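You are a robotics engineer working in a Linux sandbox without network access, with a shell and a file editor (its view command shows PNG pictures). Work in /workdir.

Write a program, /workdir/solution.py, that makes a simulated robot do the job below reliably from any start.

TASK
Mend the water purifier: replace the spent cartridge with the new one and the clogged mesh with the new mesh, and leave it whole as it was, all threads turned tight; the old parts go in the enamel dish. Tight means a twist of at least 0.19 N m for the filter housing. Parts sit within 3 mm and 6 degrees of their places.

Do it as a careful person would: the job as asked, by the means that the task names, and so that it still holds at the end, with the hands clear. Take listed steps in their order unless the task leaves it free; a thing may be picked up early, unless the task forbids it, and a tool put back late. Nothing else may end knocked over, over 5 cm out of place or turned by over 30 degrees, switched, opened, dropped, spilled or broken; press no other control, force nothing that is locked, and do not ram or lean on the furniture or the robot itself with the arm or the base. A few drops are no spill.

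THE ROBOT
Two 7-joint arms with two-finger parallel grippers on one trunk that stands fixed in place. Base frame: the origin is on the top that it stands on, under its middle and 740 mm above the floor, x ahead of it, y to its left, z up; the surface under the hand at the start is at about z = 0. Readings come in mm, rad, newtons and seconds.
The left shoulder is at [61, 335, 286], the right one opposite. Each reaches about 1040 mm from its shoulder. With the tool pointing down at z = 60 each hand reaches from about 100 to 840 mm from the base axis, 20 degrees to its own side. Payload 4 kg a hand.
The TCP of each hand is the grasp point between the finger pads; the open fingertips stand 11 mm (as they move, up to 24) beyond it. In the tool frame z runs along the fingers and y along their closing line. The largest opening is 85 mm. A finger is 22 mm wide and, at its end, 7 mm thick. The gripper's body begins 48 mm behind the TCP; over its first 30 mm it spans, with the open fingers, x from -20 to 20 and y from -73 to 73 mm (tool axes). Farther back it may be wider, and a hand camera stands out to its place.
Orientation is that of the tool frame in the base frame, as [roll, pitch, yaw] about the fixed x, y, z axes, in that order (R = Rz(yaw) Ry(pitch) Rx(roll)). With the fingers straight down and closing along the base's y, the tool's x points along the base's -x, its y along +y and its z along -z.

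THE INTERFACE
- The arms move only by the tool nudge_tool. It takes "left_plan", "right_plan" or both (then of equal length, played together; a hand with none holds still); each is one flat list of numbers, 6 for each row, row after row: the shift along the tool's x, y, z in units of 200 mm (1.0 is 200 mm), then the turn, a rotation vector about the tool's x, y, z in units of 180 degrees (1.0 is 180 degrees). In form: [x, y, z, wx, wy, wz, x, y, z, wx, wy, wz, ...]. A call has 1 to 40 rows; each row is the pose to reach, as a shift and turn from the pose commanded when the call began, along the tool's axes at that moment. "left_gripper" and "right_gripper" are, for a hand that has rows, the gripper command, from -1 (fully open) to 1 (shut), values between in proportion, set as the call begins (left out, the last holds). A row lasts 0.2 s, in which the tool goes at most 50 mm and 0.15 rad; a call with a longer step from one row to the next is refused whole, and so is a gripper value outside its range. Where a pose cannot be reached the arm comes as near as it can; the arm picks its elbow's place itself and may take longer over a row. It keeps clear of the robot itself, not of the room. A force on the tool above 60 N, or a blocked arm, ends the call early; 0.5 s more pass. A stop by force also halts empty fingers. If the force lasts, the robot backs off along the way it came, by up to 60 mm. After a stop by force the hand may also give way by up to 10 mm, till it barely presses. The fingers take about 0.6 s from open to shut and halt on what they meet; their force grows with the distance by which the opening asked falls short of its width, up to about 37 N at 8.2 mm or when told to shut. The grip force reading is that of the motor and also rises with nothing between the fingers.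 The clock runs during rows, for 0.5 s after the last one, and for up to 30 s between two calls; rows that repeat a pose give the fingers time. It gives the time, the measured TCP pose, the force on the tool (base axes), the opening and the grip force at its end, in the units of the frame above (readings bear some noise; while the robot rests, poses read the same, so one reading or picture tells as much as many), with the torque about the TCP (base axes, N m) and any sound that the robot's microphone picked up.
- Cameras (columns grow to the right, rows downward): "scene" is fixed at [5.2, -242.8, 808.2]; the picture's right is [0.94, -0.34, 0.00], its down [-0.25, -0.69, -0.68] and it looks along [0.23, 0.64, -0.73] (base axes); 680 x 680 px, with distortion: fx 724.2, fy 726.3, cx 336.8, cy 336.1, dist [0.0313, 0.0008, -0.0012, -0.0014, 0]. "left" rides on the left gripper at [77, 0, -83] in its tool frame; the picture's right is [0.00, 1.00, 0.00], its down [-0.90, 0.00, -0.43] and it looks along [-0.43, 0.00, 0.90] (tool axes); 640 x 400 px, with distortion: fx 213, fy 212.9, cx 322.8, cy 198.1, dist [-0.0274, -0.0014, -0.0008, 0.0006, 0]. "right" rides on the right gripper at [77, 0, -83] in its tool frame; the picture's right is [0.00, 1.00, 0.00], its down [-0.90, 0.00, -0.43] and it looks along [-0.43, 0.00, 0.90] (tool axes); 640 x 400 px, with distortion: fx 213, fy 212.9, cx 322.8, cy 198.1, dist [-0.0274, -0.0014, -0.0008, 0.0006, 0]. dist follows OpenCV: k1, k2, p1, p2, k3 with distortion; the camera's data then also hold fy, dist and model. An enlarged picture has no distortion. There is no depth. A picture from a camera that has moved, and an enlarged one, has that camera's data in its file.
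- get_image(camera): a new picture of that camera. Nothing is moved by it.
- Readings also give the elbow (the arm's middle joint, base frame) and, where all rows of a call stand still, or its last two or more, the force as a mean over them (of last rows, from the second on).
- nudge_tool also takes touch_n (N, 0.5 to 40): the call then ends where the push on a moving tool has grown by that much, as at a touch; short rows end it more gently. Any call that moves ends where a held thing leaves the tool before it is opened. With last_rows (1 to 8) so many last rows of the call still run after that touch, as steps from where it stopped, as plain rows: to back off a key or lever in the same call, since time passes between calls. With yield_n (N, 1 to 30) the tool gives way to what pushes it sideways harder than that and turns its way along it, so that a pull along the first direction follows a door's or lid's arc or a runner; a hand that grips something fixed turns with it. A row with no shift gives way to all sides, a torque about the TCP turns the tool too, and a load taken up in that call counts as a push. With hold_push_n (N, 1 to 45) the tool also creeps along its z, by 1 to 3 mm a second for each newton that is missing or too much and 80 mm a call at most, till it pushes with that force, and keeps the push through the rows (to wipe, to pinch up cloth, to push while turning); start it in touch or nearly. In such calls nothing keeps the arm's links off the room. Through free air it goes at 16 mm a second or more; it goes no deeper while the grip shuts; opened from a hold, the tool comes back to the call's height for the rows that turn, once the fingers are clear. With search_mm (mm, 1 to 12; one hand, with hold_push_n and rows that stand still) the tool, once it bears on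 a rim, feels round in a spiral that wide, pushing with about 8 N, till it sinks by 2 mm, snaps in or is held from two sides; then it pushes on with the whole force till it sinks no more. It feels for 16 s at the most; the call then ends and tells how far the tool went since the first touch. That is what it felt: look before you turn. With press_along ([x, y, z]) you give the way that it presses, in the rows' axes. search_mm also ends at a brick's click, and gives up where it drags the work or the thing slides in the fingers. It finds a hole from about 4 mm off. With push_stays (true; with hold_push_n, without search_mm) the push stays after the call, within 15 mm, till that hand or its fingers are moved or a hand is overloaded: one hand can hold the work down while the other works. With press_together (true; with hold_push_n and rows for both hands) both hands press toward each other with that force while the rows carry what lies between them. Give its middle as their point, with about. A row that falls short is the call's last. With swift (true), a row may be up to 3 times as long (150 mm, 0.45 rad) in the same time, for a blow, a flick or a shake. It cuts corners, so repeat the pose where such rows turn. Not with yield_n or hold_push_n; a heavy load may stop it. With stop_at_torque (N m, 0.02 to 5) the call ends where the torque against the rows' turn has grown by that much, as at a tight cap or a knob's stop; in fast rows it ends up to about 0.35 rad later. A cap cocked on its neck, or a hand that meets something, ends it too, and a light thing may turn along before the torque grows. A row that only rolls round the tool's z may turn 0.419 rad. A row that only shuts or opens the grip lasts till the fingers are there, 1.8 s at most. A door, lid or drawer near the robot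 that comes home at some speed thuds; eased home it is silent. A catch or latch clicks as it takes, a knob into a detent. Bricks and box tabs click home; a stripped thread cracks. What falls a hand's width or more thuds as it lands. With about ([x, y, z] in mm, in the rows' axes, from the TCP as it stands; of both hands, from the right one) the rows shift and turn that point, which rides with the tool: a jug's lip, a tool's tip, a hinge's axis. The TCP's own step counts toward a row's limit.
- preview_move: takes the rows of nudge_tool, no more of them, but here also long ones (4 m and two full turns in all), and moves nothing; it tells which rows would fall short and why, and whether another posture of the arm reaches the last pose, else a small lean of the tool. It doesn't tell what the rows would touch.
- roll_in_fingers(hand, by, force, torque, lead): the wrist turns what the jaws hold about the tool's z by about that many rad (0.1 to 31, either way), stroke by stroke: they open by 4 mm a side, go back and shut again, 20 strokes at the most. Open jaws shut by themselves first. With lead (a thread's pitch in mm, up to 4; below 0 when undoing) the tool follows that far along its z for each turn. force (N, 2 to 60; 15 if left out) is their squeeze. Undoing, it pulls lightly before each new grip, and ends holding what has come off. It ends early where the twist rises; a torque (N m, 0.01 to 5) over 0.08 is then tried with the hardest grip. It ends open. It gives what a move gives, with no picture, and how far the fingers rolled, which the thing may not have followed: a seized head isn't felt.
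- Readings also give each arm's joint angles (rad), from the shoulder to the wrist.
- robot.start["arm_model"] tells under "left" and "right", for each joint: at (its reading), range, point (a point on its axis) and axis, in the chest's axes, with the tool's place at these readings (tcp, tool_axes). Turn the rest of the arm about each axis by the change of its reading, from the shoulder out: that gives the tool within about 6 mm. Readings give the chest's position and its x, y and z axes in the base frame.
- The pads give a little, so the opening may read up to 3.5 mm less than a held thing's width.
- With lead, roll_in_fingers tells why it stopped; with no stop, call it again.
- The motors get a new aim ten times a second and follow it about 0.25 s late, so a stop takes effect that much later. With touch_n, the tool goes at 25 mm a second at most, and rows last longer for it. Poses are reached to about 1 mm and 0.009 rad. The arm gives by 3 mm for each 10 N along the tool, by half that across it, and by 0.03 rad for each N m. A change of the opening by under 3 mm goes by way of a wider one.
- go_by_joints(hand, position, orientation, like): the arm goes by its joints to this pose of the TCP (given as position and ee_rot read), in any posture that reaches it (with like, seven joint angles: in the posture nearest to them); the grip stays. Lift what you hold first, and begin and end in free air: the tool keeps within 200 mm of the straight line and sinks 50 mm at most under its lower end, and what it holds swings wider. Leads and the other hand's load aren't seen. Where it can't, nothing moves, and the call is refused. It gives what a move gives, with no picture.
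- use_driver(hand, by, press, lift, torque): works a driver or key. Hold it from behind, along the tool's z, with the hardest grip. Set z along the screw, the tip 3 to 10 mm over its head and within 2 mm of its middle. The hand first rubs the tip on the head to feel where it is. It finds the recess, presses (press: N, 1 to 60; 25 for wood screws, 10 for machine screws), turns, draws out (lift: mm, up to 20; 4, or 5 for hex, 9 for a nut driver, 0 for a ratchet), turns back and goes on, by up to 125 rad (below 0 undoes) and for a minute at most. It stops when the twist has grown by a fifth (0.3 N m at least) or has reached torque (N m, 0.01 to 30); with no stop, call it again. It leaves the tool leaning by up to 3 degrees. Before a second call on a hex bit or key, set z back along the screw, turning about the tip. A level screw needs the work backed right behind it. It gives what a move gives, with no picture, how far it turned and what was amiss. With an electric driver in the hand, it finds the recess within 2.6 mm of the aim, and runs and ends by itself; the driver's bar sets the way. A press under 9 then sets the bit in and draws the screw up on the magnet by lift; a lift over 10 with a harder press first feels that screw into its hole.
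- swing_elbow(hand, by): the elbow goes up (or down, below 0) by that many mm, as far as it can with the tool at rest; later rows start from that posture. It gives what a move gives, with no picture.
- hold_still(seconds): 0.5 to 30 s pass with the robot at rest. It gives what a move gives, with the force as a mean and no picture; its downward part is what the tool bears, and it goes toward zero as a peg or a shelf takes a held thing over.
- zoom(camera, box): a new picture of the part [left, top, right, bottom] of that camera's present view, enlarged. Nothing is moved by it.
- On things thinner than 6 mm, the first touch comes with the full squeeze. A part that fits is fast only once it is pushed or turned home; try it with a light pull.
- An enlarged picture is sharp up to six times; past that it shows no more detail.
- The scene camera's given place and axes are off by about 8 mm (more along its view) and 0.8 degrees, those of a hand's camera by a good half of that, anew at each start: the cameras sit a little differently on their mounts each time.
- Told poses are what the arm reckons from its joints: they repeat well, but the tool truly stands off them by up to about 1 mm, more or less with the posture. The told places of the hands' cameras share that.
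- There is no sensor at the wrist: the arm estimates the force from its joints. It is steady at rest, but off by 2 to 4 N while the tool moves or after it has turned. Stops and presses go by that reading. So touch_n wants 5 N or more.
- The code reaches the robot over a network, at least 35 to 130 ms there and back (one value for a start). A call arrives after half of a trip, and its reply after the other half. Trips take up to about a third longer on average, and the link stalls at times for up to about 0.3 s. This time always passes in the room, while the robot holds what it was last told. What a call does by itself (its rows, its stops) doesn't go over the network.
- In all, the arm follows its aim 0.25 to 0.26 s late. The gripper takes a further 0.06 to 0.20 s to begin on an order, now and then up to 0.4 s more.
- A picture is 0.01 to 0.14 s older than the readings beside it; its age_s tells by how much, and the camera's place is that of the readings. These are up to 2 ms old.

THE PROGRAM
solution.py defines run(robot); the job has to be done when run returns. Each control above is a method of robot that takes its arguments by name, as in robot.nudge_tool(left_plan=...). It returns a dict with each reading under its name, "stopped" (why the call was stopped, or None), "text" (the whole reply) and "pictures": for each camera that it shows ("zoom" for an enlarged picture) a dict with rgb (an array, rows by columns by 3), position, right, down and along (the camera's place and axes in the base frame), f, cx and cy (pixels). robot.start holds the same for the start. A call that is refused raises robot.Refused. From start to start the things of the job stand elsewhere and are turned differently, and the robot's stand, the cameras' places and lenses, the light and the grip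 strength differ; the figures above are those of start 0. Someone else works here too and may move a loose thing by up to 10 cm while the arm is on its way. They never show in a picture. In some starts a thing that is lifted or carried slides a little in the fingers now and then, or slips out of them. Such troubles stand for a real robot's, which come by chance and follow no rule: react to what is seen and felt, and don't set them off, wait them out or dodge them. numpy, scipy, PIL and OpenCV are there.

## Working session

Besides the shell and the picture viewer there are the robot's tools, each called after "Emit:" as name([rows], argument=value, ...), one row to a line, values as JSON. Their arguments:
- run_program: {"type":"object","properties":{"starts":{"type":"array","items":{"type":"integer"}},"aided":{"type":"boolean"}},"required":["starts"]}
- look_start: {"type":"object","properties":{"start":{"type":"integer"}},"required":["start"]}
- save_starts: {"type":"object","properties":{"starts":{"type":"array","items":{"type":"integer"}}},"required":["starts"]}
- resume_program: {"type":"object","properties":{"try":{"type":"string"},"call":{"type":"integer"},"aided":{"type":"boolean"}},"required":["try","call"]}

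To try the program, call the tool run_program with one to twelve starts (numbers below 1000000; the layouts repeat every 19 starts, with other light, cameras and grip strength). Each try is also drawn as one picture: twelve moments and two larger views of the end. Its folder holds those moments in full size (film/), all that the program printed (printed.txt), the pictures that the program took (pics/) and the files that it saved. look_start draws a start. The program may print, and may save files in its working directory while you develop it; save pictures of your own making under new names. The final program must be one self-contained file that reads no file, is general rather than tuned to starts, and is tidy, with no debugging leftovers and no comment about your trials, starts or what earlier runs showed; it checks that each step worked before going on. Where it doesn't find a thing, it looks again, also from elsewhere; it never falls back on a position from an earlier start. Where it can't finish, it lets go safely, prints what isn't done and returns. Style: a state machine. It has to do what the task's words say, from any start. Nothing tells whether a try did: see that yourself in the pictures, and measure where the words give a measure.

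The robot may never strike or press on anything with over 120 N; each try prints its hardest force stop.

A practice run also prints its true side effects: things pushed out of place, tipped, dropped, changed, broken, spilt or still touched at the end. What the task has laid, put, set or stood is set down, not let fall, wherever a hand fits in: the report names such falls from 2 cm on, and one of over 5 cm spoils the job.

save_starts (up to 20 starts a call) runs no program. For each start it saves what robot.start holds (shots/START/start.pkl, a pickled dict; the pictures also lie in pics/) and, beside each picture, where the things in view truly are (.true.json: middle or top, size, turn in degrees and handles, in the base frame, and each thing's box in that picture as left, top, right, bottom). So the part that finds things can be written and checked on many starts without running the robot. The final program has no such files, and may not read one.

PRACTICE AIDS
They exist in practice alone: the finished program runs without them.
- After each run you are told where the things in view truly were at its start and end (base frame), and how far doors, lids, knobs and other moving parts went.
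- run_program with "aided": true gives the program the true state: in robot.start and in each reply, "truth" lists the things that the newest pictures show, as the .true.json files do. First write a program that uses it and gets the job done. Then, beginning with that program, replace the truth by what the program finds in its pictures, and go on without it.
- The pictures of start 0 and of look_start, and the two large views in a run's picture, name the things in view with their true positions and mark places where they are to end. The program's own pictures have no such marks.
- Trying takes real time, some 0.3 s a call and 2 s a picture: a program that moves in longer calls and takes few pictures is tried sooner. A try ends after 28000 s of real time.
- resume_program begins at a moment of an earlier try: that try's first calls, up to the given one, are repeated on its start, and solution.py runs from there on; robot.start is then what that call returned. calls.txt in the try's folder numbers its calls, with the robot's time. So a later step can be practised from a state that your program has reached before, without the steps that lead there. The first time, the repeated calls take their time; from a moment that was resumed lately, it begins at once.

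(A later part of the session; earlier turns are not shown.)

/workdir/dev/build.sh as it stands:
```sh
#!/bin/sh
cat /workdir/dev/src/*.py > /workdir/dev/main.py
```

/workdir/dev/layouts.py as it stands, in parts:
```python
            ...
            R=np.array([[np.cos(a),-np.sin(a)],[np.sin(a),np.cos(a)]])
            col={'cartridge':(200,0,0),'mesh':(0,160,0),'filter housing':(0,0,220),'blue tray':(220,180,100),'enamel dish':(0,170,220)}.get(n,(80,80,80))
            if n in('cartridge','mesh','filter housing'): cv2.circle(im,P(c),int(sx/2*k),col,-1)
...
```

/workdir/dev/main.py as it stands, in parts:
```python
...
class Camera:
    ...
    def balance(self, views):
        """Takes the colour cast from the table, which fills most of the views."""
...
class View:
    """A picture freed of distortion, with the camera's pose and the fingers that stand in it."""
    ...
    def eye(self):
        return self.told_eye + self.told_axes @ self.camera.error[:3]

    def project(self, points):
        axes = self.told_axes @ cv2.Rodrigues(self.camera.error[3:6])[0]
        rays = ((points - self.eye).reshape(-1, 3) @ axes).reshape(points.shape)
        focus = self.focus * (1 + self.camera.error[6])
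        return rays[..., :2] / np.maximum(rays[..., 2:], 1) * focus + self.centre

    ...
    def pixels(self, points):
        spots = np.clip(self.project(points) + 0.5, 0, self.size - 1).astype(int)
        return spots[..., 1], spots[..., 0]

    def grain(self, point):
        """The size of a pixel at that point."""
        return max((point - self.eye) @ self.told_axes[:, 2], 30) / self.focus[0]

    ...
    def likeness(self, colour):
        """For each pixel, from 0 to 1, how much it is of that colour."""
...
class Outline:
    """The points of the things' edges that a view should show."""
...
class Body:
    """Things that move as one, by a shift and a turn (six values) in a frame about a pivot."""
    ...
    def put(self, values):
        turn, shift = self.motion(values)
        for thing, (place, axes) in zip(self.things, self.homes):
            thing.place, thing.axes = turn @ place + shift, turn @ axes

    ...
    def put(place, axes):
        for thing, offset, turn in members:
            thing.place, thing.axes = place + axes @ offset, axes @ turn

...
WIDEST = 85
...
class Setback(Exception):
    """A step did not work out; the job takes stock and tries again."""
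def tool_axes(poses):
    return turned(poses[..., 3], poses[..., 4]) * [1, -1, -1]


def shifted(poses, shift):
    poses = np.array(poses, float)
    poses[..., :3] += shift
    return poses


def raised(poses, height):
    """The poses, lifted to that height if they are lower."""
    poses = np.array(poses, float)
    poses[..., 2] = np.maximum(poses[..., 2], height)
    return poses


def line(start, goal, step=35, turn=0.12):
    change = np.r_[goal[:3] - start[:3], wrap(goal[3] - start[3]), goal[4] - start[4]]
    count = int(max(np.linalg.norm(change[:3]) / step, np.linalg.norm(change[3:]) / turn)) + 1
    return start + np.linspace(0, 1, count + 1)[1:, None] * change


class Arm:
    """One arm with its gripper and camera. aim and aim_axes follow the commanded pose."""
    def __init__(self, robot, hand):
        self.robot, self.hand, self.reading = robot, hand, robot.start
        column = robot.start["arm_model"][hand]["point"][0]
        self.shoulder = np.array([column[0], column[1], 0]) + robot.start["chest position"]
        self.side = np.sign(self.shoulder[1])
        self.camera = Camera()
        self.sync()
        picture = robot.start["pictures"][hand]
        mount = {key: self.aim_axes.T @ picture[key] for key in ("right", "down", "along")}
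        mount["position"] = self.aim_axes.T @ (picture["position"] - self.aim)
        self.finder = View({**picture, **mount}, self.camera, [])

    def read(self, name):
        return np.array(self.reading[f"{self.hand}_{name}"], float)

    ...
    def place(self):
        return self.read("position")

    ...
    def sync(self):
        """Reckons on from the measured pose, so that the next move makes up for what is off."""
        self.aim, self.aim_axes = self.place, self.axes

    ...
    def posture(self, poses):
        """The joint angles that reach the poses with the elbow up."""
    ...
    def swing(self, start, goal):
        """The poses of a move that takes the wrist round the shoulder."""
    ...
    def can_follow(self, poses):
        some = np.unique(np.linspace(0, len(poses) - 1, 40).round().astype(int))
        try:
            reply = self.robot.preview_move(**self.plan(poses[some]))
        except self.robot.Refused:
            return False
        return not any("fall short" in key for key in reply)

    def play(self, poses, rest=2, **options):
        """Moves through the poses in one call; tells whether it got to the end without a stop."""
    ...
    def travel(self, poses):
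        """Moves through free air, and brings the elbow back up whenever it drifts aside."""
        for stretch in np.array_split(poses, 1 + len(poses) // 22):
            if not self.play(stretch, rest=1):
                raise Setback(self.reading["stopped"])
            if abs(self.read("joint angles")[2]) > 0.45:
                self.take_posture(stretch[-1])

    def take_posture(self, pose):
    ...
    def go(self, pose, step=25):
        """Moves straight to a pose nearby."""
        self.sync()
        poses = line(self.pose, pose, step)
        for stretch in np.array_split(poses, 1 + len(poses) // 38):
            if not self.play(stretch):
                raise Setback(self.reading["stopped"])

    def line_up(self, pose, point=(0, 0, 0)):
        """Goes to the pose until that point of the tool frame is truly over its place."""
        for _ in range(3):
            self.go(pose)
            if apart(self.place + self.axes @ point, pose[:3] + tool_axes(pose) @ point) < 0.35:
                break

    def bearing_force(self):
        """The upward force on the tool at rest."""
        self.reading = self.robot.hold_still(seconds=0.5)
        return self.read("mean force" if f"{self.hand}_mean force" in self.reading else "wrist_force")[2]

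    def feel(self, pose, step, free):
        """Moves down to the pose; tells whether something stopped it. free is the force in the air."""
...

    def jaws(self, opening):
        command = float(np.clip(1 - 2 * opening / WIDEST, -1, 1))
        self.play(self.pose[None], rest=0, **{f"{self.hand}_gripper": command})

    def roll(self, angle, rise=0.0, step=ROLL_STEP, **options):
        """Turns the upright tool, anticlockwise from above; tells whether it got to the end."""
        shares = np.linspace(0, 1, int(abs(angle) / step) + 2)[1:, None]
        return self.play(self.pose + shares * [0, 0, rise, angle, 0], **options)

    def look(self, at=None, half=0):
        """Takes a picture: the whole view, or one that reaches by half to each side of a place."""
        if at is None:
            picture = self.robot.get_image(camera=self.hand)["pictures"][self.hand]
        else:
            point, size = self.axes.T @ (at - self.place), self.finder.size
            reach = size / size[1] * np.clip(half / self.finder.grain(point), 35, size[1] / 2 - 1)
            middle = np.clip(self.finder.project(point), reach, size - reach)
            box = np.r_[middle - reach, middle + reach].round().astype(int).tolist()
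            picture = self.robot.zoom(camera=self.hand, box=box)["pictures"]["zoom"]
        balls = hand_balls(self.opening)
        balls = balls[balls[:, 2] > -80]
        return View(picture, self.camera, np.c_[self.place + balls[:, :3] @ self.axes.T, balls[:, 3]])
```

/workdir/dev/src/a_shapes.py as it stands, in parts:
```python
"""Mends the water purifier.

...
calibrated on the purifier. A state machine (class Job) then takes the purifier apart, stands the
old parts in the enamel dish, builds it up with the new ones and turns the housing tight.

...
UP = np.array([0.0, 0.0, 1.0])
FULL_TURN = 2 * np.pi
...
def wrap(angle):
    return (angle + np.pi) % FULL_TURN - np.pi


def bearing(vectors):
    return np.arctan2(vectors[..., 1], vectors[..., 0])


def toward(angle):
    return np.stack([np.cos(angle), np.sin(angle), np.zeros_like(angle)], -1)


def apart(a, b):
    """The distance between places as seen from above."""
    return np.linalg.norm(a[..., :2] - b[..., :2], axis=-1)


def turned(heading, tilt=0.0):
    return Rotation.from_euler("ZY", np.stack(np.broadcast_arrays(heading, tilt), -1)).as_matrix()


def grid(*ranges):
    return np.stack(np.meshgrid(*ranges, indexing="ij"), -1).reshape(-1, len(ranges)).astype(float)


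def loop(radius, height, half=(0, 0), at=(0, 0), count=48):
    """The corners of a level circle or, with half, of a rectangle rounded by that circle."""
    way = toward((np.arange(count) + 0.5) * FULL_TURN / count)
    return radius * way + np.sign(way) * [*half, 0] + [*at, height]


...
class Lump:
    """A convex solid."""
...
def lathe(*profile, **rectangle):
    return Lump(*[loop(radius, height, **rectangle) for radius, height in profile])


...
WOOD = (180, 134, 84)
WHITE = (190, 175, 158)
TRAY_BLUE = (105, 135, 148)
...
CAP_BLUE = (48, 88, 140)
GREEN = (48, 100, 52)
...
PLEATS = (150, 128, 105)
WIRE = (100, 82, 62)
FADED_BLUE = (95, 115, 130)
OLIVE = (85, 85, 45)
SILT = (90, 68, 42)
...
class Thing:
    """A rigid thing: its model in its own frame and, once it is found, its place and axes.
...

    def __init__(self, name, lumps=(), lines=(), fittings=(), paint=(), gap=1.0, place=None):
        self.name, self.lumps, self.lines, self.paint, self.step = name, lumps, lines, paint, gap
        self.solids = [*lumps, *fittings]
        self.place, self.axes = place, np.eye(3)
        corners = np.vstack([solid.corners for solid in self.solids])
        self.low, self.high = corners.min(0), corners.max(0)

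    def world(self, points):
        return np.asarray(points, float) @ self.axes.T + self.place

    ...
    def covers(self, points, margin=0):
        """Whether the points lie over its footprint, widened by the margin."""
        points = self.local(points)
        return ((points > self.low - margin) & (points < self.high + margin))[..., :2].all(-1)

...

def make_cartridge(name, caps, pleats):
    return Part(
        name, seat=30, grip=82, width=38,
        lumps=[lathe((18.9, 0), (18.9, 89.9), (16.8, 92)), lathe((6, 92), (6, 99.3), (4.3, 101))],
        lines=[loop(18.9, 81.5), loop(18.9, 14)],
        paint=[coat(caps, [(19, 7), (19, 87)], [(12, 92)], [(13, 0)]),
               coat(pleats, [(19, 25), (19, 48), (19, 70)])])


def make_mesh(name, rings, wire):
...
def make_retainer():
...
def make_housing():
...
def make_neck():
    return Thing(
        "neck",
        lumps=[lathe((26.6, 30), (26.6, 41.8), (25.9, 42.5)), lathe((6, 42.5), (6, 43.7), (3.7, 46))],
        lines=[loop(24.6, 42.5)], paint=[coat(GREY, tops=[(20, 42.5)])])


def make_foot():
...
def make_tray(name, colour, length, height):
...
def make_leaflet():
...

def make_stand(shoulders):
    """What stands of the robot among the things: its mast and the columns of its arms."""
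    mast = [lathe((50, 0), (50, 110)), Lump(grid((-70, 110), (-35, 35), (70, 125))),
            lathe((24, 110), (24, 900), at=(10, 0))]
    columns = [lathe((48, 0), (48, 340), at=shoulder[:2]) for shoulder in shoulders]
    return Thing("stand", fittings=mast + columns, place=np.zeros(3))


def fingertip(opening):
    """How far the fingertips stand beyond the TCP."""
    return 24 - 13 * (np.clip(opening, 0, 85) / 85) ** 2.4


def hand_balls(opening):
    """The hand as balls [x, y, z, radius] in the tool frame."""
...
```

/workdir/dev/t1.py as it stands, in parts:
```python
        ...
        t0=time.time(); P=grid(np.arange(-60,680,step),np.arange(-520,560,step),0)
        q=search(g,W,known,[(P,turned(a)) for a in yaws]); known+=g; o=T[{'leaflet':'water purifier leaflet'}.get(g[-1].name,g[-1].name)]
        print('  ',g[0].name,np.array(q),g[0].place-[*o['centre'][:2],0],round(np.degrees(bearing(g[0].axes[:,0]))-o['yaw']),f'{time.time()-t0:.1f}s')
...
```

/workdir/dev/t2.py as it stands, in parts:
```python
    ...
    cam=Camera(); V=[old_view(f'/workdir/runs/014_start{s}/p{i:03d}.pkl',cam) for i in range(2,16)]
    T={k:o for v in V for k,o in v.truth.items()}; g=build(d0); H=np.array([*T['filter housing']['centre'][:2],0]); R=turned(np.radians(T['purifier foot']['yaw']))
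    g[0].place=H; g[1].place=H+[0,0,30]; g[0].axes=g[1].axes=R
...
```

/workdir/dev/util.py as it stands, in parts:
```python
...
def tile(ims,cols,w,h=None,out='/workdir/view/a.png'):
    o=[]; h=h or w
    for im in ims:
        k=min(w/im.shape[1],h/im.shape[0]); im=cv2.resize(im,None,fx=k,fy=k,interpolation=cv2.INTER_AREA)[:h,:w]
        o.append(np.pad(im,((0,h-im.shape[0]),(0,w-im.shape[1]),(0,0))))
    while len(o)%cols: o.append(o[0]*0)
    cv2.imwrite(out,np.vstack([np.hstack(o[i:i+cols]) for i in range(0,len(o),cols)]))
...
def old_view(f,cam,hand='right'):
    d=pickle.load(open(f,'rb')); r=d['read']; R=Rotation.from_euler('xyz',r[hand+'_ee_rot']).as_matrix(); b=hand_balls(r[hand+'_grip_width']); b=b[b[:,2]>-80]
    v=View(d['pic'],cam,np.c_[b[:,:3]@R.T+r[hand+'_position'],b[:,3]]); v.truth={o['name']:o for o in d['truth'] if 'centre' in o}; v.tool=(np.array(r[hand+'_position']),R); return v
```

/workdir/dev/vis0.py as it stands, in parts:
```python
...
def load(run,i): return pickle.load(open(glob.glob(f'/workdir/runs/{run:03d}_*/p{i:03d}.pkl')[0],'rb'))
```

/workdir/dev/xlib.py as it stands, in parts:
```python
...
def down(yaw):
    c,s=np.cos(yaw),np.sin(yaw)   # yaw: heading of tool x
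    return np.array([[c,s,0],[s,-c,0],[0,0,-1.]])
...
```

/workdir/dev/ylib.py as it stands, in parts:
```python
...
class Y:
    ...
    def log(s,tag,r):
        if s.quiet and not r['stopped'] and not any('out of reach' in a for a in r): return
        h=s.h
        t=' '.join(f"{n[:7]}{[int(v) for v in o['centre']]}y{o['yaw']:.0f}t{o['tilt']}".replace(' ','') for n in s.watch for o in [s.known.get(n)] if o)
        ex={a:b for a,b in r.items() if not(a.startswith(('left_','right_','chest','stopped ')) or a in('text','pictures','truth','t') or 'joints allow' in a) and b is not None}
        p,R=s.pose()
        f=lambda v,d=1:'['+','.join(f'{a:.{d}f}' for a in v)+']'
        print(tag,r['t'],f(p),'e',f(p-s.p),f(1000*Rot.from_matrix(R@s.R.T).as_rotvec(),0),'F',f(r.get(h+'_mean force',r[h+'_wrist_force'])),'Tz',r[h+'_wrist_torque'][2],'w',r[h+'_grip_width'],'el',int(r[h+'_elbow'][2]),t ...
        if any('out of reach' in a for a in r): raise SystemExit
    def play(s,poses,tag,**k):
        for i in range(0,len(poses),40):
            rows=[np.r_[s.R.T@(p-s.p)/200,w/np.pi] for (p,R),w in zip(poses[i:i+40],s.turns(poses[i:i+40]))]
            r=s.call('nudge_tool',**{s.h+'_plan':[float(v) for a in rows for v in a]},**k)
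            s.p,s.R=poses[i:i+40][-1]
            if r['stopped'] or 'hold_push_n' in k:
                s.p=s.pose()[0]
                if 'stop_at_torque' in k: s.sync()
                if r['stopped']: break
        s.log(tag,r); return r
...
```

```bash
cd /workdir/dev/src && python3 - <<'E'
s=open('a_shapes.py').read()
s=s.replace("paint=(), gap=1.0, place=None):","paint=(), gap=1.0):").replace("self.place, self.axes = place, np.eye(3)","self.place, self.axes = np.zeros(3), np.eye(3)")
s=s[:s.index("def make_stand")]+'''def make_wall():
    """The space behind the leaflet, in the leaflet's frame."""
    return Thing("wall", fittings=[Lump(grid((-900, 900), (110, 600), (0, 1000)))])


def make_stand(shoulders, waiting):
    """What stands of the robot among the things: its mast, its columns and the waiting hand."""
    mast = [lathe((50, 0), (50, 110)), Lump(grid((-70, 110), (-35, 35), (70, 125))),
            lathe((24, 110), (24, 900), at=(10, 0))]
    columns = [lathe((48, 0), (48, 340), at=shoulder[:2]) for shoulder in shoulders]
    hand = Lump(waiting + grid((-300, 70), (-90, 90), (-30, 300)))
    return Thing("stand", fittings=[*mast, *columns, hand])


'''+s[s.index("def fingertip"):]
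open('a_shapes.py','w').write(s)
s=open('c_arm.py').read()
s=s[:s.index("    def bearing_force")]+'''    def feel(self, pose, step, depth):
        """Feels its way down to the pose; tells whether it got below the height depth."""
        for _ in range(8):
            self.sync()
            height = self.place[2]
            if self.play(line(self.pose, pose, step)[:38], touch_n=7) and self.place[2] > self.aim[2] + 1.5:
                self.relax()
            if self.place[2] < depth or self.place[2] > height - 1:
                break
        return self.place[2] < depth

    def relax(self):
        """Stops pushing."""
        self.play(np.r_[self.place, self.pose[3:]][None], rest=0)

'''+s[s.index("    def jaws"):]
s=s[:s.index("    def look")]+'''    def look(self, things=(), margin=12):
        """Takes a picture: of the whole view or, enlarged, of the things."""
        if things:
            points = np.vstack([thing.world(lump.corners) for thing in things for lump in thing.lumps])
            points, size = (points - self.place) @ self.axes, self.finder.size
            spots = np.clip(self.finder.project(points), 0, size)
            reach = np.ptp(spots, axis=0) / 2 + margin / self.finder.grain(points[points[:, 2].argmin()])
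            reach = size * np.clip((reach / size).max(), 0.09, 0.49)
            middle = np.clip((spots.min(0) + spots.max(0)) / 2, reach, size - reach)
            box = np.r_[middle - reach, middle + reach].round().astype(int).tolist()
            picture = self.robot.zoom(camera=self.hand, box=box)["pictures"]["zoom"]
        else:
            picture = self.robot.get_image(camera=self.hand)["pictures"][self.hand]
        balls = hand_balls(self.opening)
        balls = balls[balls[:, 2] > -80]
        return View(picture, self.camera, np.c_[self.place + balls[:, :3] @ self.axes.T, balls[:, 3]])


'''
open('c_arm.py','w').write(s)
E
cat > d_room.py <<'E'
# ---------------------------------------------------------------- the table and what is on it

SHUT_HEIGHT = 30
ENOUGH_EDGES = 0.33
ENOUGH_COLOUR = 0.15
TABLE_AREA = np.array([[-120, -620], [700, 620]])


class Table:
    """Where the things are, as far as the camera has told."""

    def __init__(self, stand):
        self.stand, self.wall, self.leaflet = stand, make_wall(), make_leaflet()
        self.foot, self.neck = make_foot(), make_neck()
        self.dish = make_tray("enamel dish", WHITE, 180, 30)
        self.tray = make_tray("blue tray", TRAY_BLUE, 170, 12)
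        self.housing, self.retainer = make_housing(), make_retainer()
        self.cartridge = make_cartridge("new cartridge", CAP_BLUE, PLEATS)
        self.mesh = make_mesh("new mesh", GREEN, WIRE)
        self.worn = [make_cartridge("spent cartridge", FADED_BLUE, SILT), make_mesh("clogged mesh", OLIVE, SILT)]
        self.wanted = [self.cartridge, self.mesh, self.retainer, self.housing]
        self.mounted, self.held, self.overviews = [], None, []
        for part in (*self.worn, self.retainer):
            self.mount(part, part.seat)
        self.mount(self.housing, SHUT_HEIGHT)
        self.unknown = {group[0] for group in self.groups()}
        self.missing, self.given_up = set(self.unknown), set()

    def mount(self, part, height):
        part.place, part.axes = self.foot.world(height * UP), self.foot.axes
        if part not in self.mounted:
            self.mounted.append(part)

    def unmount(self, part):
        if part in self.mounted:
            self.mounted.remove(part)

    @property
    def purifier(self):
        return [self.foot, self.neck, *self.mounted]

    @property
    def loose(self):
        return [part for part in self.wanted + self.worn if part not in self.mounted and part is not self.held]

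    def groups(self):
        return [self.purifier] + [[thing] for thing in (self.leaflet, self.dish, self.tray, *self.loose)]

    def screens(self):
        things = [thing for group in self.groups() if group[0] not in self.missing for thing in group]
        return [self.stand, *things, *([self.held] if self.held else [])]

    def obstacles(self, skip=()):
        things = [thing for group in self.groups() if group[0] not in self.unknown for thing in group]
        if self.leaflet in things:
            self.wall.place, self.wall.axes = self.leaflet.place, self.leaflet.axes
            things.append(self.wall)
        return [thing for thing in (self.stand, *things) if thing not in skip]

    def gap(self, points, skip=()):
        return np.min([thing.gap(points) for thing in self.obstacles(skip)], 0)

    def floor(self, places):
        """The places, set on whatever bears a part there."""
        places = places * [1, 1, 0]
        for thing, height, margin in ((self.tray, 4, -3), (self.dish, 4, -3), (self.foot, 30, -8)):
            if thing not in self.missing:
                places[..., 2] = np.where(thing.covers(places, margin), height, places[..., 2])
        return places

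    def in_dish(self, part):
        return part in self.loose and self.dish.covers(part.middle, -20) and part.middle[2] < 60

    def bare(self, places):
        """Whether the overviews show an empty surface at each place and round it."""
        points = self.floor(places[:, None] + np.vstack([loop(radius, 0, count=8) for radius in (15, 45)]))
        shown = [view.likeness(colour)[view.pixels(points)] for view in self.overviews for colour in (WOOD, TRAY_BLUE)]
        return (np.max(shown, 0) > 0.6).all(1)

    def options(self, thing, reach, fallen):
        """The poses, as (places, axes), in which to look for a thing within reach of its last place."""
        low, high = TABLE_AREA
        if thing not in self.unknown:
            low, high = np.maximum(low, thing.middle[:2] - reach), np.minimum(high, thing.middle[:2] + reach)
        step = 4 if isinstance(thing, Part) else 14 if thing is self.leaflet else 9
        places = grid(np.arange(low[0], high[0], step), np.arange(low[1], high[1], step), 0)
        yaws = np.arange(24) * FULL_TURN / 24
        if not isinstance(thing, Part):
            for other in (self.foot, self.leaflet, self.dish, self.tray):
                if other is not thing and other not in self.missing:
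                    places = places[~other.covers(places, 25)]
            return [(places, turned(yaw)) for yaw in (yaws[:12] if thing in (self.dish, self.tray) else yaws)]
        attitudes = [turned(0.0)]
        if fallen:
            attitudes += [turned(0.0, np.pi)] + [turned(yaw, np.pi / 2) for yaw in yaws]
        places, options = self.floor(places), []
        for axes in attitudes:
            lowest = min((lump.corners @ axes[2]).min() for lump in thing.lumps)
            options.append((places - axes[:, 2] * [1, 1, 0] * thing.height / 2 - lowest * UP, axes))
        return options

    def find(self, group, views, reach=2000, fallen=False):
        """Looks for things that move as one, and tells whether the views show them."""
        first, before = group[0], Body(group)
        edges, colours = search(group, views, self.screens(), self.options(first, reach, fallen))
        if edges > ENOUGH_EDGES and colours > ENOUGH_COLOUR:
            self.missing.discard(first)
            self.unknown.discard(first)
        else:
            before.put(np.zeros(6))
            self.missing.add(first)
        return first not in self.missing

    def refresh(self, view):
        """Follows up the things that a wide view shows well, in case they have been moved."""
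        for group in self.groups():
            first, body = group[0], Body(group, group[0].middle)
            screens = [thing for thing in self.screens() if thing not in group]
            if first in self.missing or view.grain(first.middle) > 2 or Outline(view, group, screens).share < 0.5:
                continue
            if fit(body, [view], screens, (3, 3, 0, 0, 0, 0.03)) < ENOUGH_EDGES:
                body.put(np.zeros(6))
                self.find(group, [view], 140)

    def measure_purifier(self, view):
        body = Body(self.purifier)
        if fit(body, [view], self.screens(), (6, 6, 0, 0, 0, 0.01)) < ENOUGH_EDGES:
            body.put(np.zeros(6))
            self.missing.add(self.foot)
            raise Setback("the purifier is not where it was")

    def measure(self, part, view):
        """Measures a part that stands upright or, if that fits clearly worse, one that leans or lies."""
        before, upright = Body([part]), (0, None)
        if part.axes[2, 2] > 0.98:
            part.place, part.axes = part.middle - UP * part.height / 2, np.eye(3)
            upright = fit(Body([part]), [view], self.screens(), (7, 7, 4, 0, 0, 0)), Body([part])
        quality = upright[0]
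        if quality < 0.6:
            before.put(np.zeros(6))
            quality = fit(Body([part], part.middle, part.axes), [view], self.screens(), (7, 7, 7, 0.15, 0.15, 0))
            if quality < upright[0] + 0.1 and upright[1]:
                upright[1].put(np.zeros(6))
                quality = upright[0]
        if quality < ENOUGH_EDGES:
            before.put(np.zeros(6))
            self.unmount(part)
            self.missing.add(part)
            raise Setback(f"the {part.name} is not where it was")


# ---------------------------------------------------------------- planning

CARRY_HEIGHT = 158
LEANS = (0, 0.25, -0.25, 0.5, -0.5, 0.75, -0.75, 1.0, -1.0)
HEADINGS = np.arange(32) * FULL_TURN / 32
PLAY = 17


class Hold:
    """How a part sits in the fingers: its origin and axes in the tool frame."""

    def __init__(self, part, place, axes):
        self.part, self.offset, self.axes = part, axes.T @ (part.place - place), axes.T @ part.axes

    @property
    def lean(self):
        """The lean of the tool at which the part is upright."""
        return np.arctan2(-self.axes[0, 2], -self.axes[2, 2])

    def follow(self, place, axes):
        self.part.place, self.part.axes = place + axes @ self.offset, axes @ self.axes

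    def poses(self, spots, headings):
        """The poses of the tool that stand the part on the spots."""
        poses = np.c_[spots, headings, np.full(len(spots), self.lean)]
        return shifted(poses, -tool_axes(poses) @ self.offset)

    def balls(self):
        heights = np.linspace(0, self.part.height, 7)
        skin = np.vstack([loop(self.part.radius, height, count=12) for height in heights])
        return np.c_[skin @ self.axes.T + self.offset, np.zeros(len(skin))]


class Planner:
    """Chooses poses and ways that are within reach and clear of the things."""

    def __init__(self, arm, table):
        self.arm, self.table = arm, table

    def clearance(self, poses, balls, skip=()):
        points = poses[:, None, :3] + balls[:, :3] @ np.swapaxes(tool_axes(poses), 1, 2)
        return (np.minimum(self.table.gap(points, skip), 3 * points[..., 2] - 2 * balls[:, 3]) - balls[:, 3]).min(1)

    def cost(self, poses, balls, skip=()):
        """What speaks against each pose: infinite if it is out of reach or too near to something."""
        ease, cost = self.arm.ease(poses), np.full(len(poses), np.inf)
        good = ease > 0
        if good.any():
            room = np.minimum(self.clearance(poses[good], balls, skip), 35)
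            turn = self.arm.posture(poses[good])[:, 6]
            cost[good] = np.where(room > 3, (1 - ease[good]) ** 2 + 2 * (1 - room / 35) ** 2 + 0.02 * turn ** 2, np.inf)
        return cost

    def route(self, goal, hold=None, then=()):
        """A clear way to the goal from which the arm can go on to further poses, or None."""
        arm = self.arm
        arm.sync()
        balls = hand_balls(arm.opening)
        if hold:
            balls = np.vstack([balls, hold.balls()])
        start = arm.pose
        needed = min(15, self.clearance(np.array([start, goal]), balls).min() - 2)
        for height in [0, *np.arange(max(start[2], goal[2]), 400, 40)]:
            up, over = raised(start, height), raised(goal, height)
            legs = [arm.swing(up, over)]
            if up[2] > start[2]:
                legs = [line(start, up), up] + legs
            if over[2] > goal[2]:
                legs = legs + [over, line(over, goal)]
            way = np.vstack(legs)
            if arm.ease(way).min() > min(0, arm.ease(start)) - 0.1 and self.clearance(way, balls).min() > needed \
                    and arm.can_follow(np.vstack([way, *then])):
                return way
        return None

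    def grips(self, part, lean, headings=None):
        """The poses that take the part so that it is upright when the tool has that lean."""
        axis = part.axes[:, 2]
        if headings is None:
            headings = np.r_[HEADINGS, bearing(axis), bearing(axis) + np.pi]
            headings = headings[abs(toward(headings + np.pi / 2) @ axis) < 0.02]
        leans = wrap(lean + np.arctan2(toward(headings) @ axis, axis[2]))
        poses = np.c_[np.tile(part.world(part.grip * UP), (len(leans), 1)), headings, leans]

        def overreach(height, angle):
            return fingertip(part.width) + (11 * abs(np.sin(angle)) - height) / np.maximum(np.cos(angle), 0.1)

        above_floor = poses[:, 2] - self.table.floor(poses[:, :3])[:, 2] - 4
        back = np.maximum(overreach(above_floor, leans), max(overreach(part.grip - part.ledge, lean), 0))
        return shifted(poses, -back[:, None] * tool_axes(poses)[..., 2])

    @staticmethod
    def over(poses, part):
        return raised(poses, max(CARRY_HEIGHT + 22, part.top + 50))

    @staticmethod
    def outlooks(poses, spots):
        """For poses that set a part on the spots: those above, and those aside that show the spots."""
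        above = shifted(poses, (CARRY_HEIGHT - spots[:, 2:]) * UP)
        return above, shifted(above, -np.clip(55 - 130 * poses[:, 4:], 0, 80) * toward(poses[:, 3]))

    def spots(self, part, parking):
        """The places where the part may be set down, and what speaks against each."""
        table = self.table
        if parking:
            spots = table.floor(table.foot.place + grid(np.arange(-360, 361, 18), np.arange(-360, 361, 18), 0))
            spots = spots[table.bare(spots) & ~table.dish.covers(spots) & (spots[:, 0] > 60)]
            spots = spots[self.arm.ease(np.c_[spots + 30 * UP, bearing(spots - self.arm.shoulder), 0 * spots[:, 0]]) > 0]
            cost = apart(spots, table.foot.place) / 300 + np.maximum(1 - table.gap(spots + 90 * UP, [part]) / 110, 0) * 3
            for other in table.loose:
                cost += (other is not part) * np.maximum(1 - apart(spots, other.middle) / 170, 0) * 3
        elif part in table.worn:
            local = grid((-52, -40, -25, 0, 25, 40, 52), (-36, -18, 0, 18, 36), 0)
            spots = table.floor(table.dish.world(local))
            cost = apart(abs(local), np.array([40, 0])) / 30 - apart(spots, self.arm.shoulder) / 400
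        else:
            return table.foot.world(part.seat * UP)[None], np.zeros(1)
        room = np.min([table.gap(spots + height * UP, [part]) for height in (6, 25, 70)], 0) - part.radius
        cost = cost + np.maximum(1 - room / 30, 0)
        best = [i for i in np.argsort(cost) if room[i] > 10][:14]
        return spots[best], cost[best]

    def deliveries(self, hold, spots, spot_costs):
        """The ways to set the part down, best first, as (cost, spot, pose)."""
        if not len(spots):
            return []
        which, headings = grid(np.arange(len(spots)), HEADINGS).T
        spots, cost = spots[which.astype(int)], spot_costs[which.astype(int)]
        poses, balls = hold.poses(spots, headings), hand_balls(hold.part.width + PLAY)
        skip = [hold.part] + (self.table.mounted if apart(spots[0], self.table.foot.place) < 5 else [])
        costs = [self.cost(stage, balls, skip) for stage in (poses, *self.outlooks(poses, spots))]
        cost = cost + np.max(costs, 0)
        return [(cost[i], spots[i], poses[i]) for i in np.argsort(cost) if np.isfinite(cost[i])]

    def pick(self, part, parking):
        """The best grip on the part that also serves to set it down, and the way to above it."""
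        spots, balls = self.spots(part, parking), hand_balls(part.width + PLAY)
        skip = [part] + (self.table.mounted if apart(part.middle, self.table.foot.place) < 15 else [])
        choices = []
        for lean in LEANS:
            poses = self.grips(part, lean)
            cost = np.maximum(self.cost(poses, balls, skip), self.cost(self.over(poses, part), balls, skip))
            cost += 1.5 * lean ** 2 + (part in self.table.wanted) * max(-lean, 0)
            if np.isfinite(cost).any():
                hold = Hold(part, poses[cost.argmin(), :3], tool_axes(poses[cost.argmin()]))
                for onward, _, _ in self.deliveries(hold, *spots)[:1]:
                    choices += [(c + onward, lean, pose) for c, pose in zip(cost, poses) if np.isfinite(c)]
        for _, lean, pose in sorted(choices, key=lambda choice: choice[0])[:30]:
            way = self.route(self.over(pose, part), then=[pose])
            if way is not None:
                return lean, pose[3], way
        raise Setback(f"no grip on the {part.name} is within reach")

    def deliver(self, hold, parking):
        """The best spot and heading for the held part, and the way to a pose that shows the spot."""
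        for _, spot, pose in self.deliveries(hold, *self.spots(hold.part, parking))[:40]:
            above, aside = self.outlooks(pose[None], spot[None])
            way = self.route(aside[0], hold, then=[above, pose])
            if way is not None:
                return spot, pose[3], way
        raise Setback(f"no place for the {hold.part.name} is within reach")

    def strokes(self, direction):
        """The widest stroke that the upright hand can make on the housing, and the way to its start."""
        housing, balls = self.table.housing, hand_balls(WIDEST)
        turns = np.arange(-16, 17) * 0.15
        poses = self.grips(housing, 0, bearing(housing.place - self.arm.shoulder) + turns)
        poses[:, 4] = 0
        free = (self.clearance(poses, balls, self.table.mounted) > 12) & (self.arm.ease(poses) > 0)
        for count in (26, 22, 18, 14, 10, 7):
            starts = [i for i in range(len(turns) - count) if free[i:i + count + 1].all()]
            for i in sorted(starts, key=lambda i: abs(turns[i] + turns[i + count]))[::3]:
                stroke = poses[i:i + count + 1][::direction]
                way = self.route(self.over(stroke[0], housing), then=stroke)
                if way is not None:
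                    return stroke[0, 3], count * 0.15, way
        raise Setback("the hand has no room to turn the housing")


E
cat > e_job.py <<'E'
# ---------------------------------------------------------------- the job

PITCH = 3
THREAD = 3 * FULL_TURN
WRIST_GIVE = 0.03
TIGHT = 0.45
MOST_SETBACKS = 25

# Viewpoints as (bearing from the shoulder toward the other arm, distance, turn of the wrist).
OVERVIEWS = ((0.76, 305, 0), (0.5, 210, -1.6), (1.12, 520, -2.1), (1.05, 520, -0.5), (1.15, 445, 1.9), (0.85, 260, 1.9))
FAR_VIEWS = ((0.0, 300, 2), (-0.5, 260, 2), (0.6, 520, 2), (1.25, 590, 2), (1.25, 590, -2), (1.9, 200, -2))
# Views for the calibration as (turn of the wrist, height, offset toward the camera's side, lean).
CLOSE_VIEWS = ((2.2, 215, 0, 0), (1.5, 290, -60, 0), (0.75, 200, -55, 0), (0.3, 190, 10, 0), (0, 200, 0, 0.45),
               (-0.2, 215, -10, -0.35), (-0.8, 215, 0, 0), (-1.5, 290, 30, 0), (-2.2, 200, -45, 0))


class State(Enum):
    PREPARE = auto()
    SURVEY = auto()
    CALIBRATE = auto()
    CHOOSE = auto()
    UNSCREW = auto()
    FETCH = auto()
    CARRY = auto()
    SET_DOWN = auto()
    TIGHTEN = auto()
    INSPECT = auto()
    RECOVER = auto()
    GIVE_UP = auto()
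    END = auto()


class Job:
    """The state machine: the method named after a state does its work and gives the next state."""

    def __init__(self, robot):
        self.robot = robot
        self.arm, self.idle = Arm(robot, "right"), Arm(robot, "left")
        self.waiting = np.r_[self.idle.shoulder + [260, 10 * self.idle.side, 405], 0, -0.7]
        self.table = Table(make_stand([self.arm.shoulder, self.idle.shoulder], self.waiting[:3]))
        self.planner = Planner(self.arm, self.table)
        self.prepared = self.calibrated = self.tight = self.inspected = False
        self.engaged = THREAD
        self.part = self.hold = self.spot = self.heading = None
        self.parking = False

    def run(self):
        state, setbacks = State.PREPARE, 0
        while state is not State.END:
            try:
                state = getattr(self, state.name.lower())()
            except (Setback, self.robot.Refused) as trouble:
                print(f"{state.name}: {trouble}")
                setbacks += 1
                if state is State.GIVE_UP:
                    break
                state = State.RECOVER if setbacks < MOST_SETBACKS else State.GIVE_UP
        undone = self.undone()
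        print("Not done: " + "; ".join(undone) if undone else "The purifier is mended.")

    def undone(self):
        table = self.table
        left = [f"the {part.name} is not in the dish" for part in table.worn if not table.in_dish(part)]
        left += [f"the {part.name} is not fitted" for part in table.wanted if part not in table.mounted]
        if not self.tight:
            left.append("the housing has not been turned tight")
        return left if left or self.inspected else ["the result has not been checked"]

    # -- states

    def prepare(self):
        for arm in (self.idle, self.arm):
            arm.sync()
            arm.go(raised(arm.pose, 430), step=40)
        if not (self.idle.take_posture(self.waiting) and self.arm.take_posture(self.viewpoint(*OVERVIEWS[0], 400))):
            raise Setback("the arms cannot take their working postures")
        self.prepared = True
        return State.CHOOSE

    def choose(self):
        table = self.table
        if not self.prepared:
            return State.PREPARE
        if table.missing - table.given_up:
            return State.SURVEY
        if not self.calibrated:
            return State.CALIBRATE
        if self.hold:
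            return State.CARRY
        astray = [part for part in table.loose if apart(part.middle, table.foot.place) < 75]
        astray += [part for part in table.worn if part in table.loose and not table.in_dish(part)]
        sound = table.mounted == table.wanted[:len(table.mounted)]
        due = table.wanted[len(table.mounted):][:1] if sound else []
        if astray:
            self.part = astray[0]
        elif not sound:
            self.part = table.mounted[-1]
        elif due:
            self.part = due[0]
        else:
            return State.INSPECT if self.tight else State.TIGHTEN
        self.parking = self.part not in table.worn + due
        return State.UNSCREW if self.part is table.housing and self.part in table.mounted else State.FETCH

    def survey(self):
        """Looks for what is missing: round its last place, over the table, then farther afield."""
        table, views = self.table, []
        rounds = [(OVERVIEWS, 2000), (FAR_VIEWS, 2000)]
        lost = [thing for thing in table.missing - table.given_up if thing not in table.unknown]
        if lost:
            way = lost[0].middle - self.arm.shoulder
            near = [(-self.arm.side * bearing(way), np.hypot(*way[:2]) + step, turn)
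                    for step, turn in ((-40, -1.3), (40, 0), (-40, 1.3))]
            rounds.insert(0, (near, 260))
        for viewpoints, reach in rounds:
            for angle, distance, turn in viewpoints:
                poses = [self.viewpoint(angle, np.clip(distance, 200, farthest), turn, height)
                         for farthest in (620, 520, 420, 300) for height in ((260, 350) if reach < 2000 else (350, 290))]
                if any(self.try_to_reach(pose) for pose in poses):
                    views.append(self.look())
            if not views:
                continue
            if not table.overviews:
                self.arm.camera.balance(views)
                table.overviews = list(views)
            for group in table.groups():
                if group[0] in table.missing - table.given_up:
                    table.find(group, views, reach, fallen=group[0] not in table.unknown or viewpoints is FAR_VIEWS)
            if not table.missing - table.given_up:
                return State.CHOOSE
        table.given_up |= table.missing & {table.leaflet, table.tray}
        for thing in table.missing - table.given_up:
            print(f"The {thing.name} is nowhere to be seen.")
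            return State.GIVE_UP
        return State.CHOOSE

    def calibrate(self):
        table, views = self.table, []
        for turn, height, offset, lean in CLOSE_VIEWS:
            heading = bearing(table.foot.place - self.arm.shoulder) - self.arm.side * turn
            if self.try_to_reach(np.r_[table.foot.place + offset * toward(heading) + height * UP, heading, lean]):
                views.append(self.look(table.purifier[1:], 25))
        if len(views) < 5 or calibrate(self.arm.camera, table.purifier, views, table.screens()) < 0.5:
            self.arm.camera.error = np.zeros(7)
            table.missing.add(table.foot)
            raise Setback("the views of the purifier do not agree")
        for group in table.groups()[1:]:
            if group[0] not in table.missing:
                fit(Body(group, group[0].middle), table.overviews, table.screens(), (7, 7, 0, 0, 0, 0.04))
        self.calibrated = True
        return State.CHOOSE

    def unscrew(self):
        arm, table = self.arm, self.table
        heading, sweep = self.reach_housing(1)
        goal = min(-0.4, self.engaged - 1.5)
        while self.engaged > goal + 0.01:
            self.grip_housing(heading, 5 if self.engaged > THREAD - 1 else 2)
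            self.turn_housing(min(sweep, self.engaged - goal))
        arm.relax()
        pose = arm.pose
        arm.go(shifted(pose, 14 * UP), step=4)
        foot = Body([table.foot])
        fit(foot, [self.look()], table.screens(), (5, 5, 14, 0, 0, 0.3))
        risen = table.foot.place[2] - foot.pivot[2]
        foot.put(np.zeros(6))
        if risen > 7:
            arm.feel(shifted(pose, -3 * UP), 2, pose[2] + 2)
            raise Setback("the thread still holds")
        self.engaged = 0
        return self.take(Hold(table.housing, pose[:3], tool_axes(pose)))

    def fetch(self):
        arm, table, part = self.arm, self.table, self.part
        arm.jaws(part.width + PLAY)
        lean, heading, way = self.planner.pick(part, self.parking)
        arm.travel(way)
        expected = part.world(part.grip * UP)
        if self.glance():
            return State.CHOOSE
        view = self.look([table.neck, part] if part in table.mounted else [part])
        if part in table.mounted:
            table.measure_purifier(view)
        table.measure(part, view)
        if apart(part.world(part.grip * UP), expected) > 15:
            return State.CHOOSE
        poses = self.planner.grips(part, lean)
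        pose = poses[abs(wrap(poses[:, 3] - heading)).argmin()]
        self.straddle(part, pose)
        arm.line_up(pose)
        self.close_on(part)
        hold = Hold(part, arm.place, arm.axes)
        hold.offset[1] = 0
        return self.take(hold)

    def carry(self):
        table = self.table
        self.measure_hold()
        self.spot, self.heading, way = self.planner.deliver(self.hold, self.parking)
        self.arm.travel(way)
        self.check_hold()
        if self.glance():
            return State.CHOOSE
        if self.part in table.wanted and not self.parking:
            table.measure_purifier(self.look(table.purifier[1:]))
            self.spot = table.foot.world(self.part.seat * UP)
        return State.SET_DOWN

    def set_down(self):
        arm, table, part = self.arm, self.table, self.part
        fitting = part in table.wanted and not self.parking
        entry = max([46] + [other.top for other in table.mounted]) + 7 if fitting else self.spot[2] + 14
        tries = np.vstack([np.zeros((2, 3)), loop(1, 0, count=6), loop(2, 0, count=8)]) if fitting else np.zeros((2, 3))
        arm.go(self.pose_for(self.spot * [1, 1, 0] + CARRY_HEIGHT * UP))
        arm.go(self.pose_for(self.spot * [1, 1, 0] + entry * UP))
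        self.measure_hold()
        for offset in tries:
            spot = self.spot + offset
            arm.line_up(self.pose_for(spot * [1, 1, 0] + (entry - 3) * UP), self.hold.offset)
            pose = self.pose_for(spot)
            arm.feel(shifted(pose, -8 * UP), 2.5, pose[2] + 2)
            self.measure_hold()
            if part.place[2] < spot[2] + 2.5:
                break
            entry = part.place[2] + 7
            arm.go(shifted(arm.pose, 6 * UP))
        else:
            table.missing.add(table.foot if fitting or self.parking else table.dish)
            raise Setback(f"the {part.name} does not go down")
        arm.jaws(part.width + PLAY)
        self.hold = table.held = None
        part.axes = np.eye(3)
        arm.go(self.planner.over(arm.pose, part))
        table.measure(part, self.look([part]))
        if fitting:
            if apart(part.place, self.spot) > 4 or part.place[2] > self.spot[2] + 3 or part.axes[2, 2] < 0.997:
                raise Setback(f"the {part.name} is not in its seat")
            table.mount(part, part.seat)
        return State.CHOOSE

    def tighten(self):
        """Runs the housing down its thread, then turns it step by step until the twist is felt."""
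        arm, table = self.arm, self.table
        heading, sweep = self.reach_housing(-1)
        while self.engaged < THREAD - 1.01:
            self.grip_housing(heading, 2)
            if not self.turn_housing(-min(sweep, THREAD - 1 - self.engaged), stop_at_torque=0.6):
                break
        while not self.tight:
            if self.engaged > THREAD + FULL_TURN:
                self.engaged = 0
                table.unmount(table.housing)
                raise Setback("the thread does not take")
            self.grip_housing(heading, 4)
            slack = arm.read("wrist_torque")[2]
            for _ in range(int(sweep / 0.1)):
                self.turn_housing(-0.1, step=0.04)
                lag = Rotation.from_matrix(arm.axes @ arm.aim_axes.T).as_rotvec()[2]
                if 0.7 * lag / WRIST_GIVE + 0.3 * (arm.read("wrist_torque")[2] - slack) > TIGHT:
                    self.tight = True
                    break
        arm.relax()
        arm.jaws(WIDEST)
        arm.go(self.planner.over(arm.pose, table.housing))
        return State.CHOOSE

    def inspect(self):
        """Checks the housing and the dish once more, and takes the hand away."""
        table, housing = self.table, self.table.housing
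        if self.glance():
            return State.CHOOSE
        table.measure(housing, self.look([housing]))
        if housing.place[2] > table.foot.place[2] + SHUT_HEIGHT + 3:
            print("The housing is tight but has not come down.")
            return State.GIVE_UP
        way = table.dish.place - self.arm.shoulder
        any(self.try_to_reach(self.viewpoint(-self.arm.side * bearing(way), distance, -1.5, 260))
            for distance in np.arange(np.hypot(*way[:2]), 200, -50))
        if self.glance():
            return State.CHOOSE
        self.try_to_reach(self.viewpoint(*OVERVIEWS[0], 350))
        self.inspected = True
        return State.END

    def recover(self):
        """Gets the hand clear, with the part if it is still in the fingers."""
        arm, table = self.arm, self.table
        arm.wait(1)
        if self.hold and not self.holds(self.part):
            table.missing.add(self.part)
            self.hold.follow(arm.place, arm.axes)
            self.part.place = table.floor(self.part.place)
            self.hold = table.held = None
        if self.hold:
            self.lift()
        else:
            arm.jaws(min(max(arm.opening, 45) + 12, WIDEST))
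            arm.go(raised(arm.pose, CARRY_HEIGHT + 50))
        return State.CHOOSE

    def give_up(self):
        """Sets down what the hand holds, lets go and withdraws."""
        arm = self.arm
        self.recover()
        if self.hold:
            try:
                self.spot, self.heading, way = self.planner.deliver(self.hold, parking=True)
                arm.travel(way)
                arm.go(self.pose_for(self.spot + CARRY_HEIGHT * UP))
            except Setback as trouble:
                print(f"The {self.part.name} is set down where it is: {trouble}")
            arm.feel(arm.pose * [1, 1, 0, 1, 1], 4, 0)
            arm.jaws(self.part.width + PLAY)
            self.hold = self.table.held = None
            arm.go(raised(arm.pose, arm.pose[2] + CARRY_HEIGHT))
        return State.END

    # -- steps that the states share

    def viewpoint(self, angle, distance, turn, height):
        angle, turn = -self.arm.side * angle, -self.arm.side * turn
        return np.r_[(self.arm.shoulder + distance * toward(angle))[:2], height, angle + turn, 0]

    def try_to_reach(self, pose):
        balls = np.vstack([hand_balls(WIDEST), *([self.hold.balls()] if self.hold else [])])
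        if self.arm.ease(pose) < 0 or self.planner.clearance(pose[None], balls)[0] < 15:
            return False
        way = self.planner.route(pose, self.hold)
        if way is not None:
            self.arm.travel(way)
        return way is not None

    def look(self, *framing):
        if self.hold:
            self.hold.follow(self.arm.place, self.arm.axes)
        return self.arm.look(*framing)

    def glance(self):
        """Takes a wide look round; tells whether something has moved or gone."""
        table = self.table
        before = [(group[0], group[0].world(group[0].high), group[0].place) for group in table.groups()]
        table.refresh(self.look())
        return bool(table.missing - table.given_up) or any(
            max(apart(thing.world(thing.high), corner) / 2, apart(thing.place, place)) > 8 for thing, corner, place in before)

    def straddle(self, part, pose):
        """Lowers the open fingers to both sides of the part."""
        self.arm.go(self.planner.over(pose, part))
        self.arm.go(raised(pose, part.top + 30))
        if not self.arm.feel(shifted(pose, 2 * UP), 4.5, pose[2] + 4):
            raise Setback(f"the fingers met something on their way to the {part.name}")

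    def holds(self, part):
        return abs(self.arm.opening - part.width + 1) < 4

    def close_on(self, part):
        self.arm.jaws(0)
        if not self.holds(part):
            raise Setback(f"the fingers missed the {part.name}")

    def take(self, hold):
        self.hold, self.table.held = hold, hold.part
        self.table.unmount(hold.part)
        self.lift()
        return State.CARRY

    def lift(self):
        arm = self.arm
        arm.sync()
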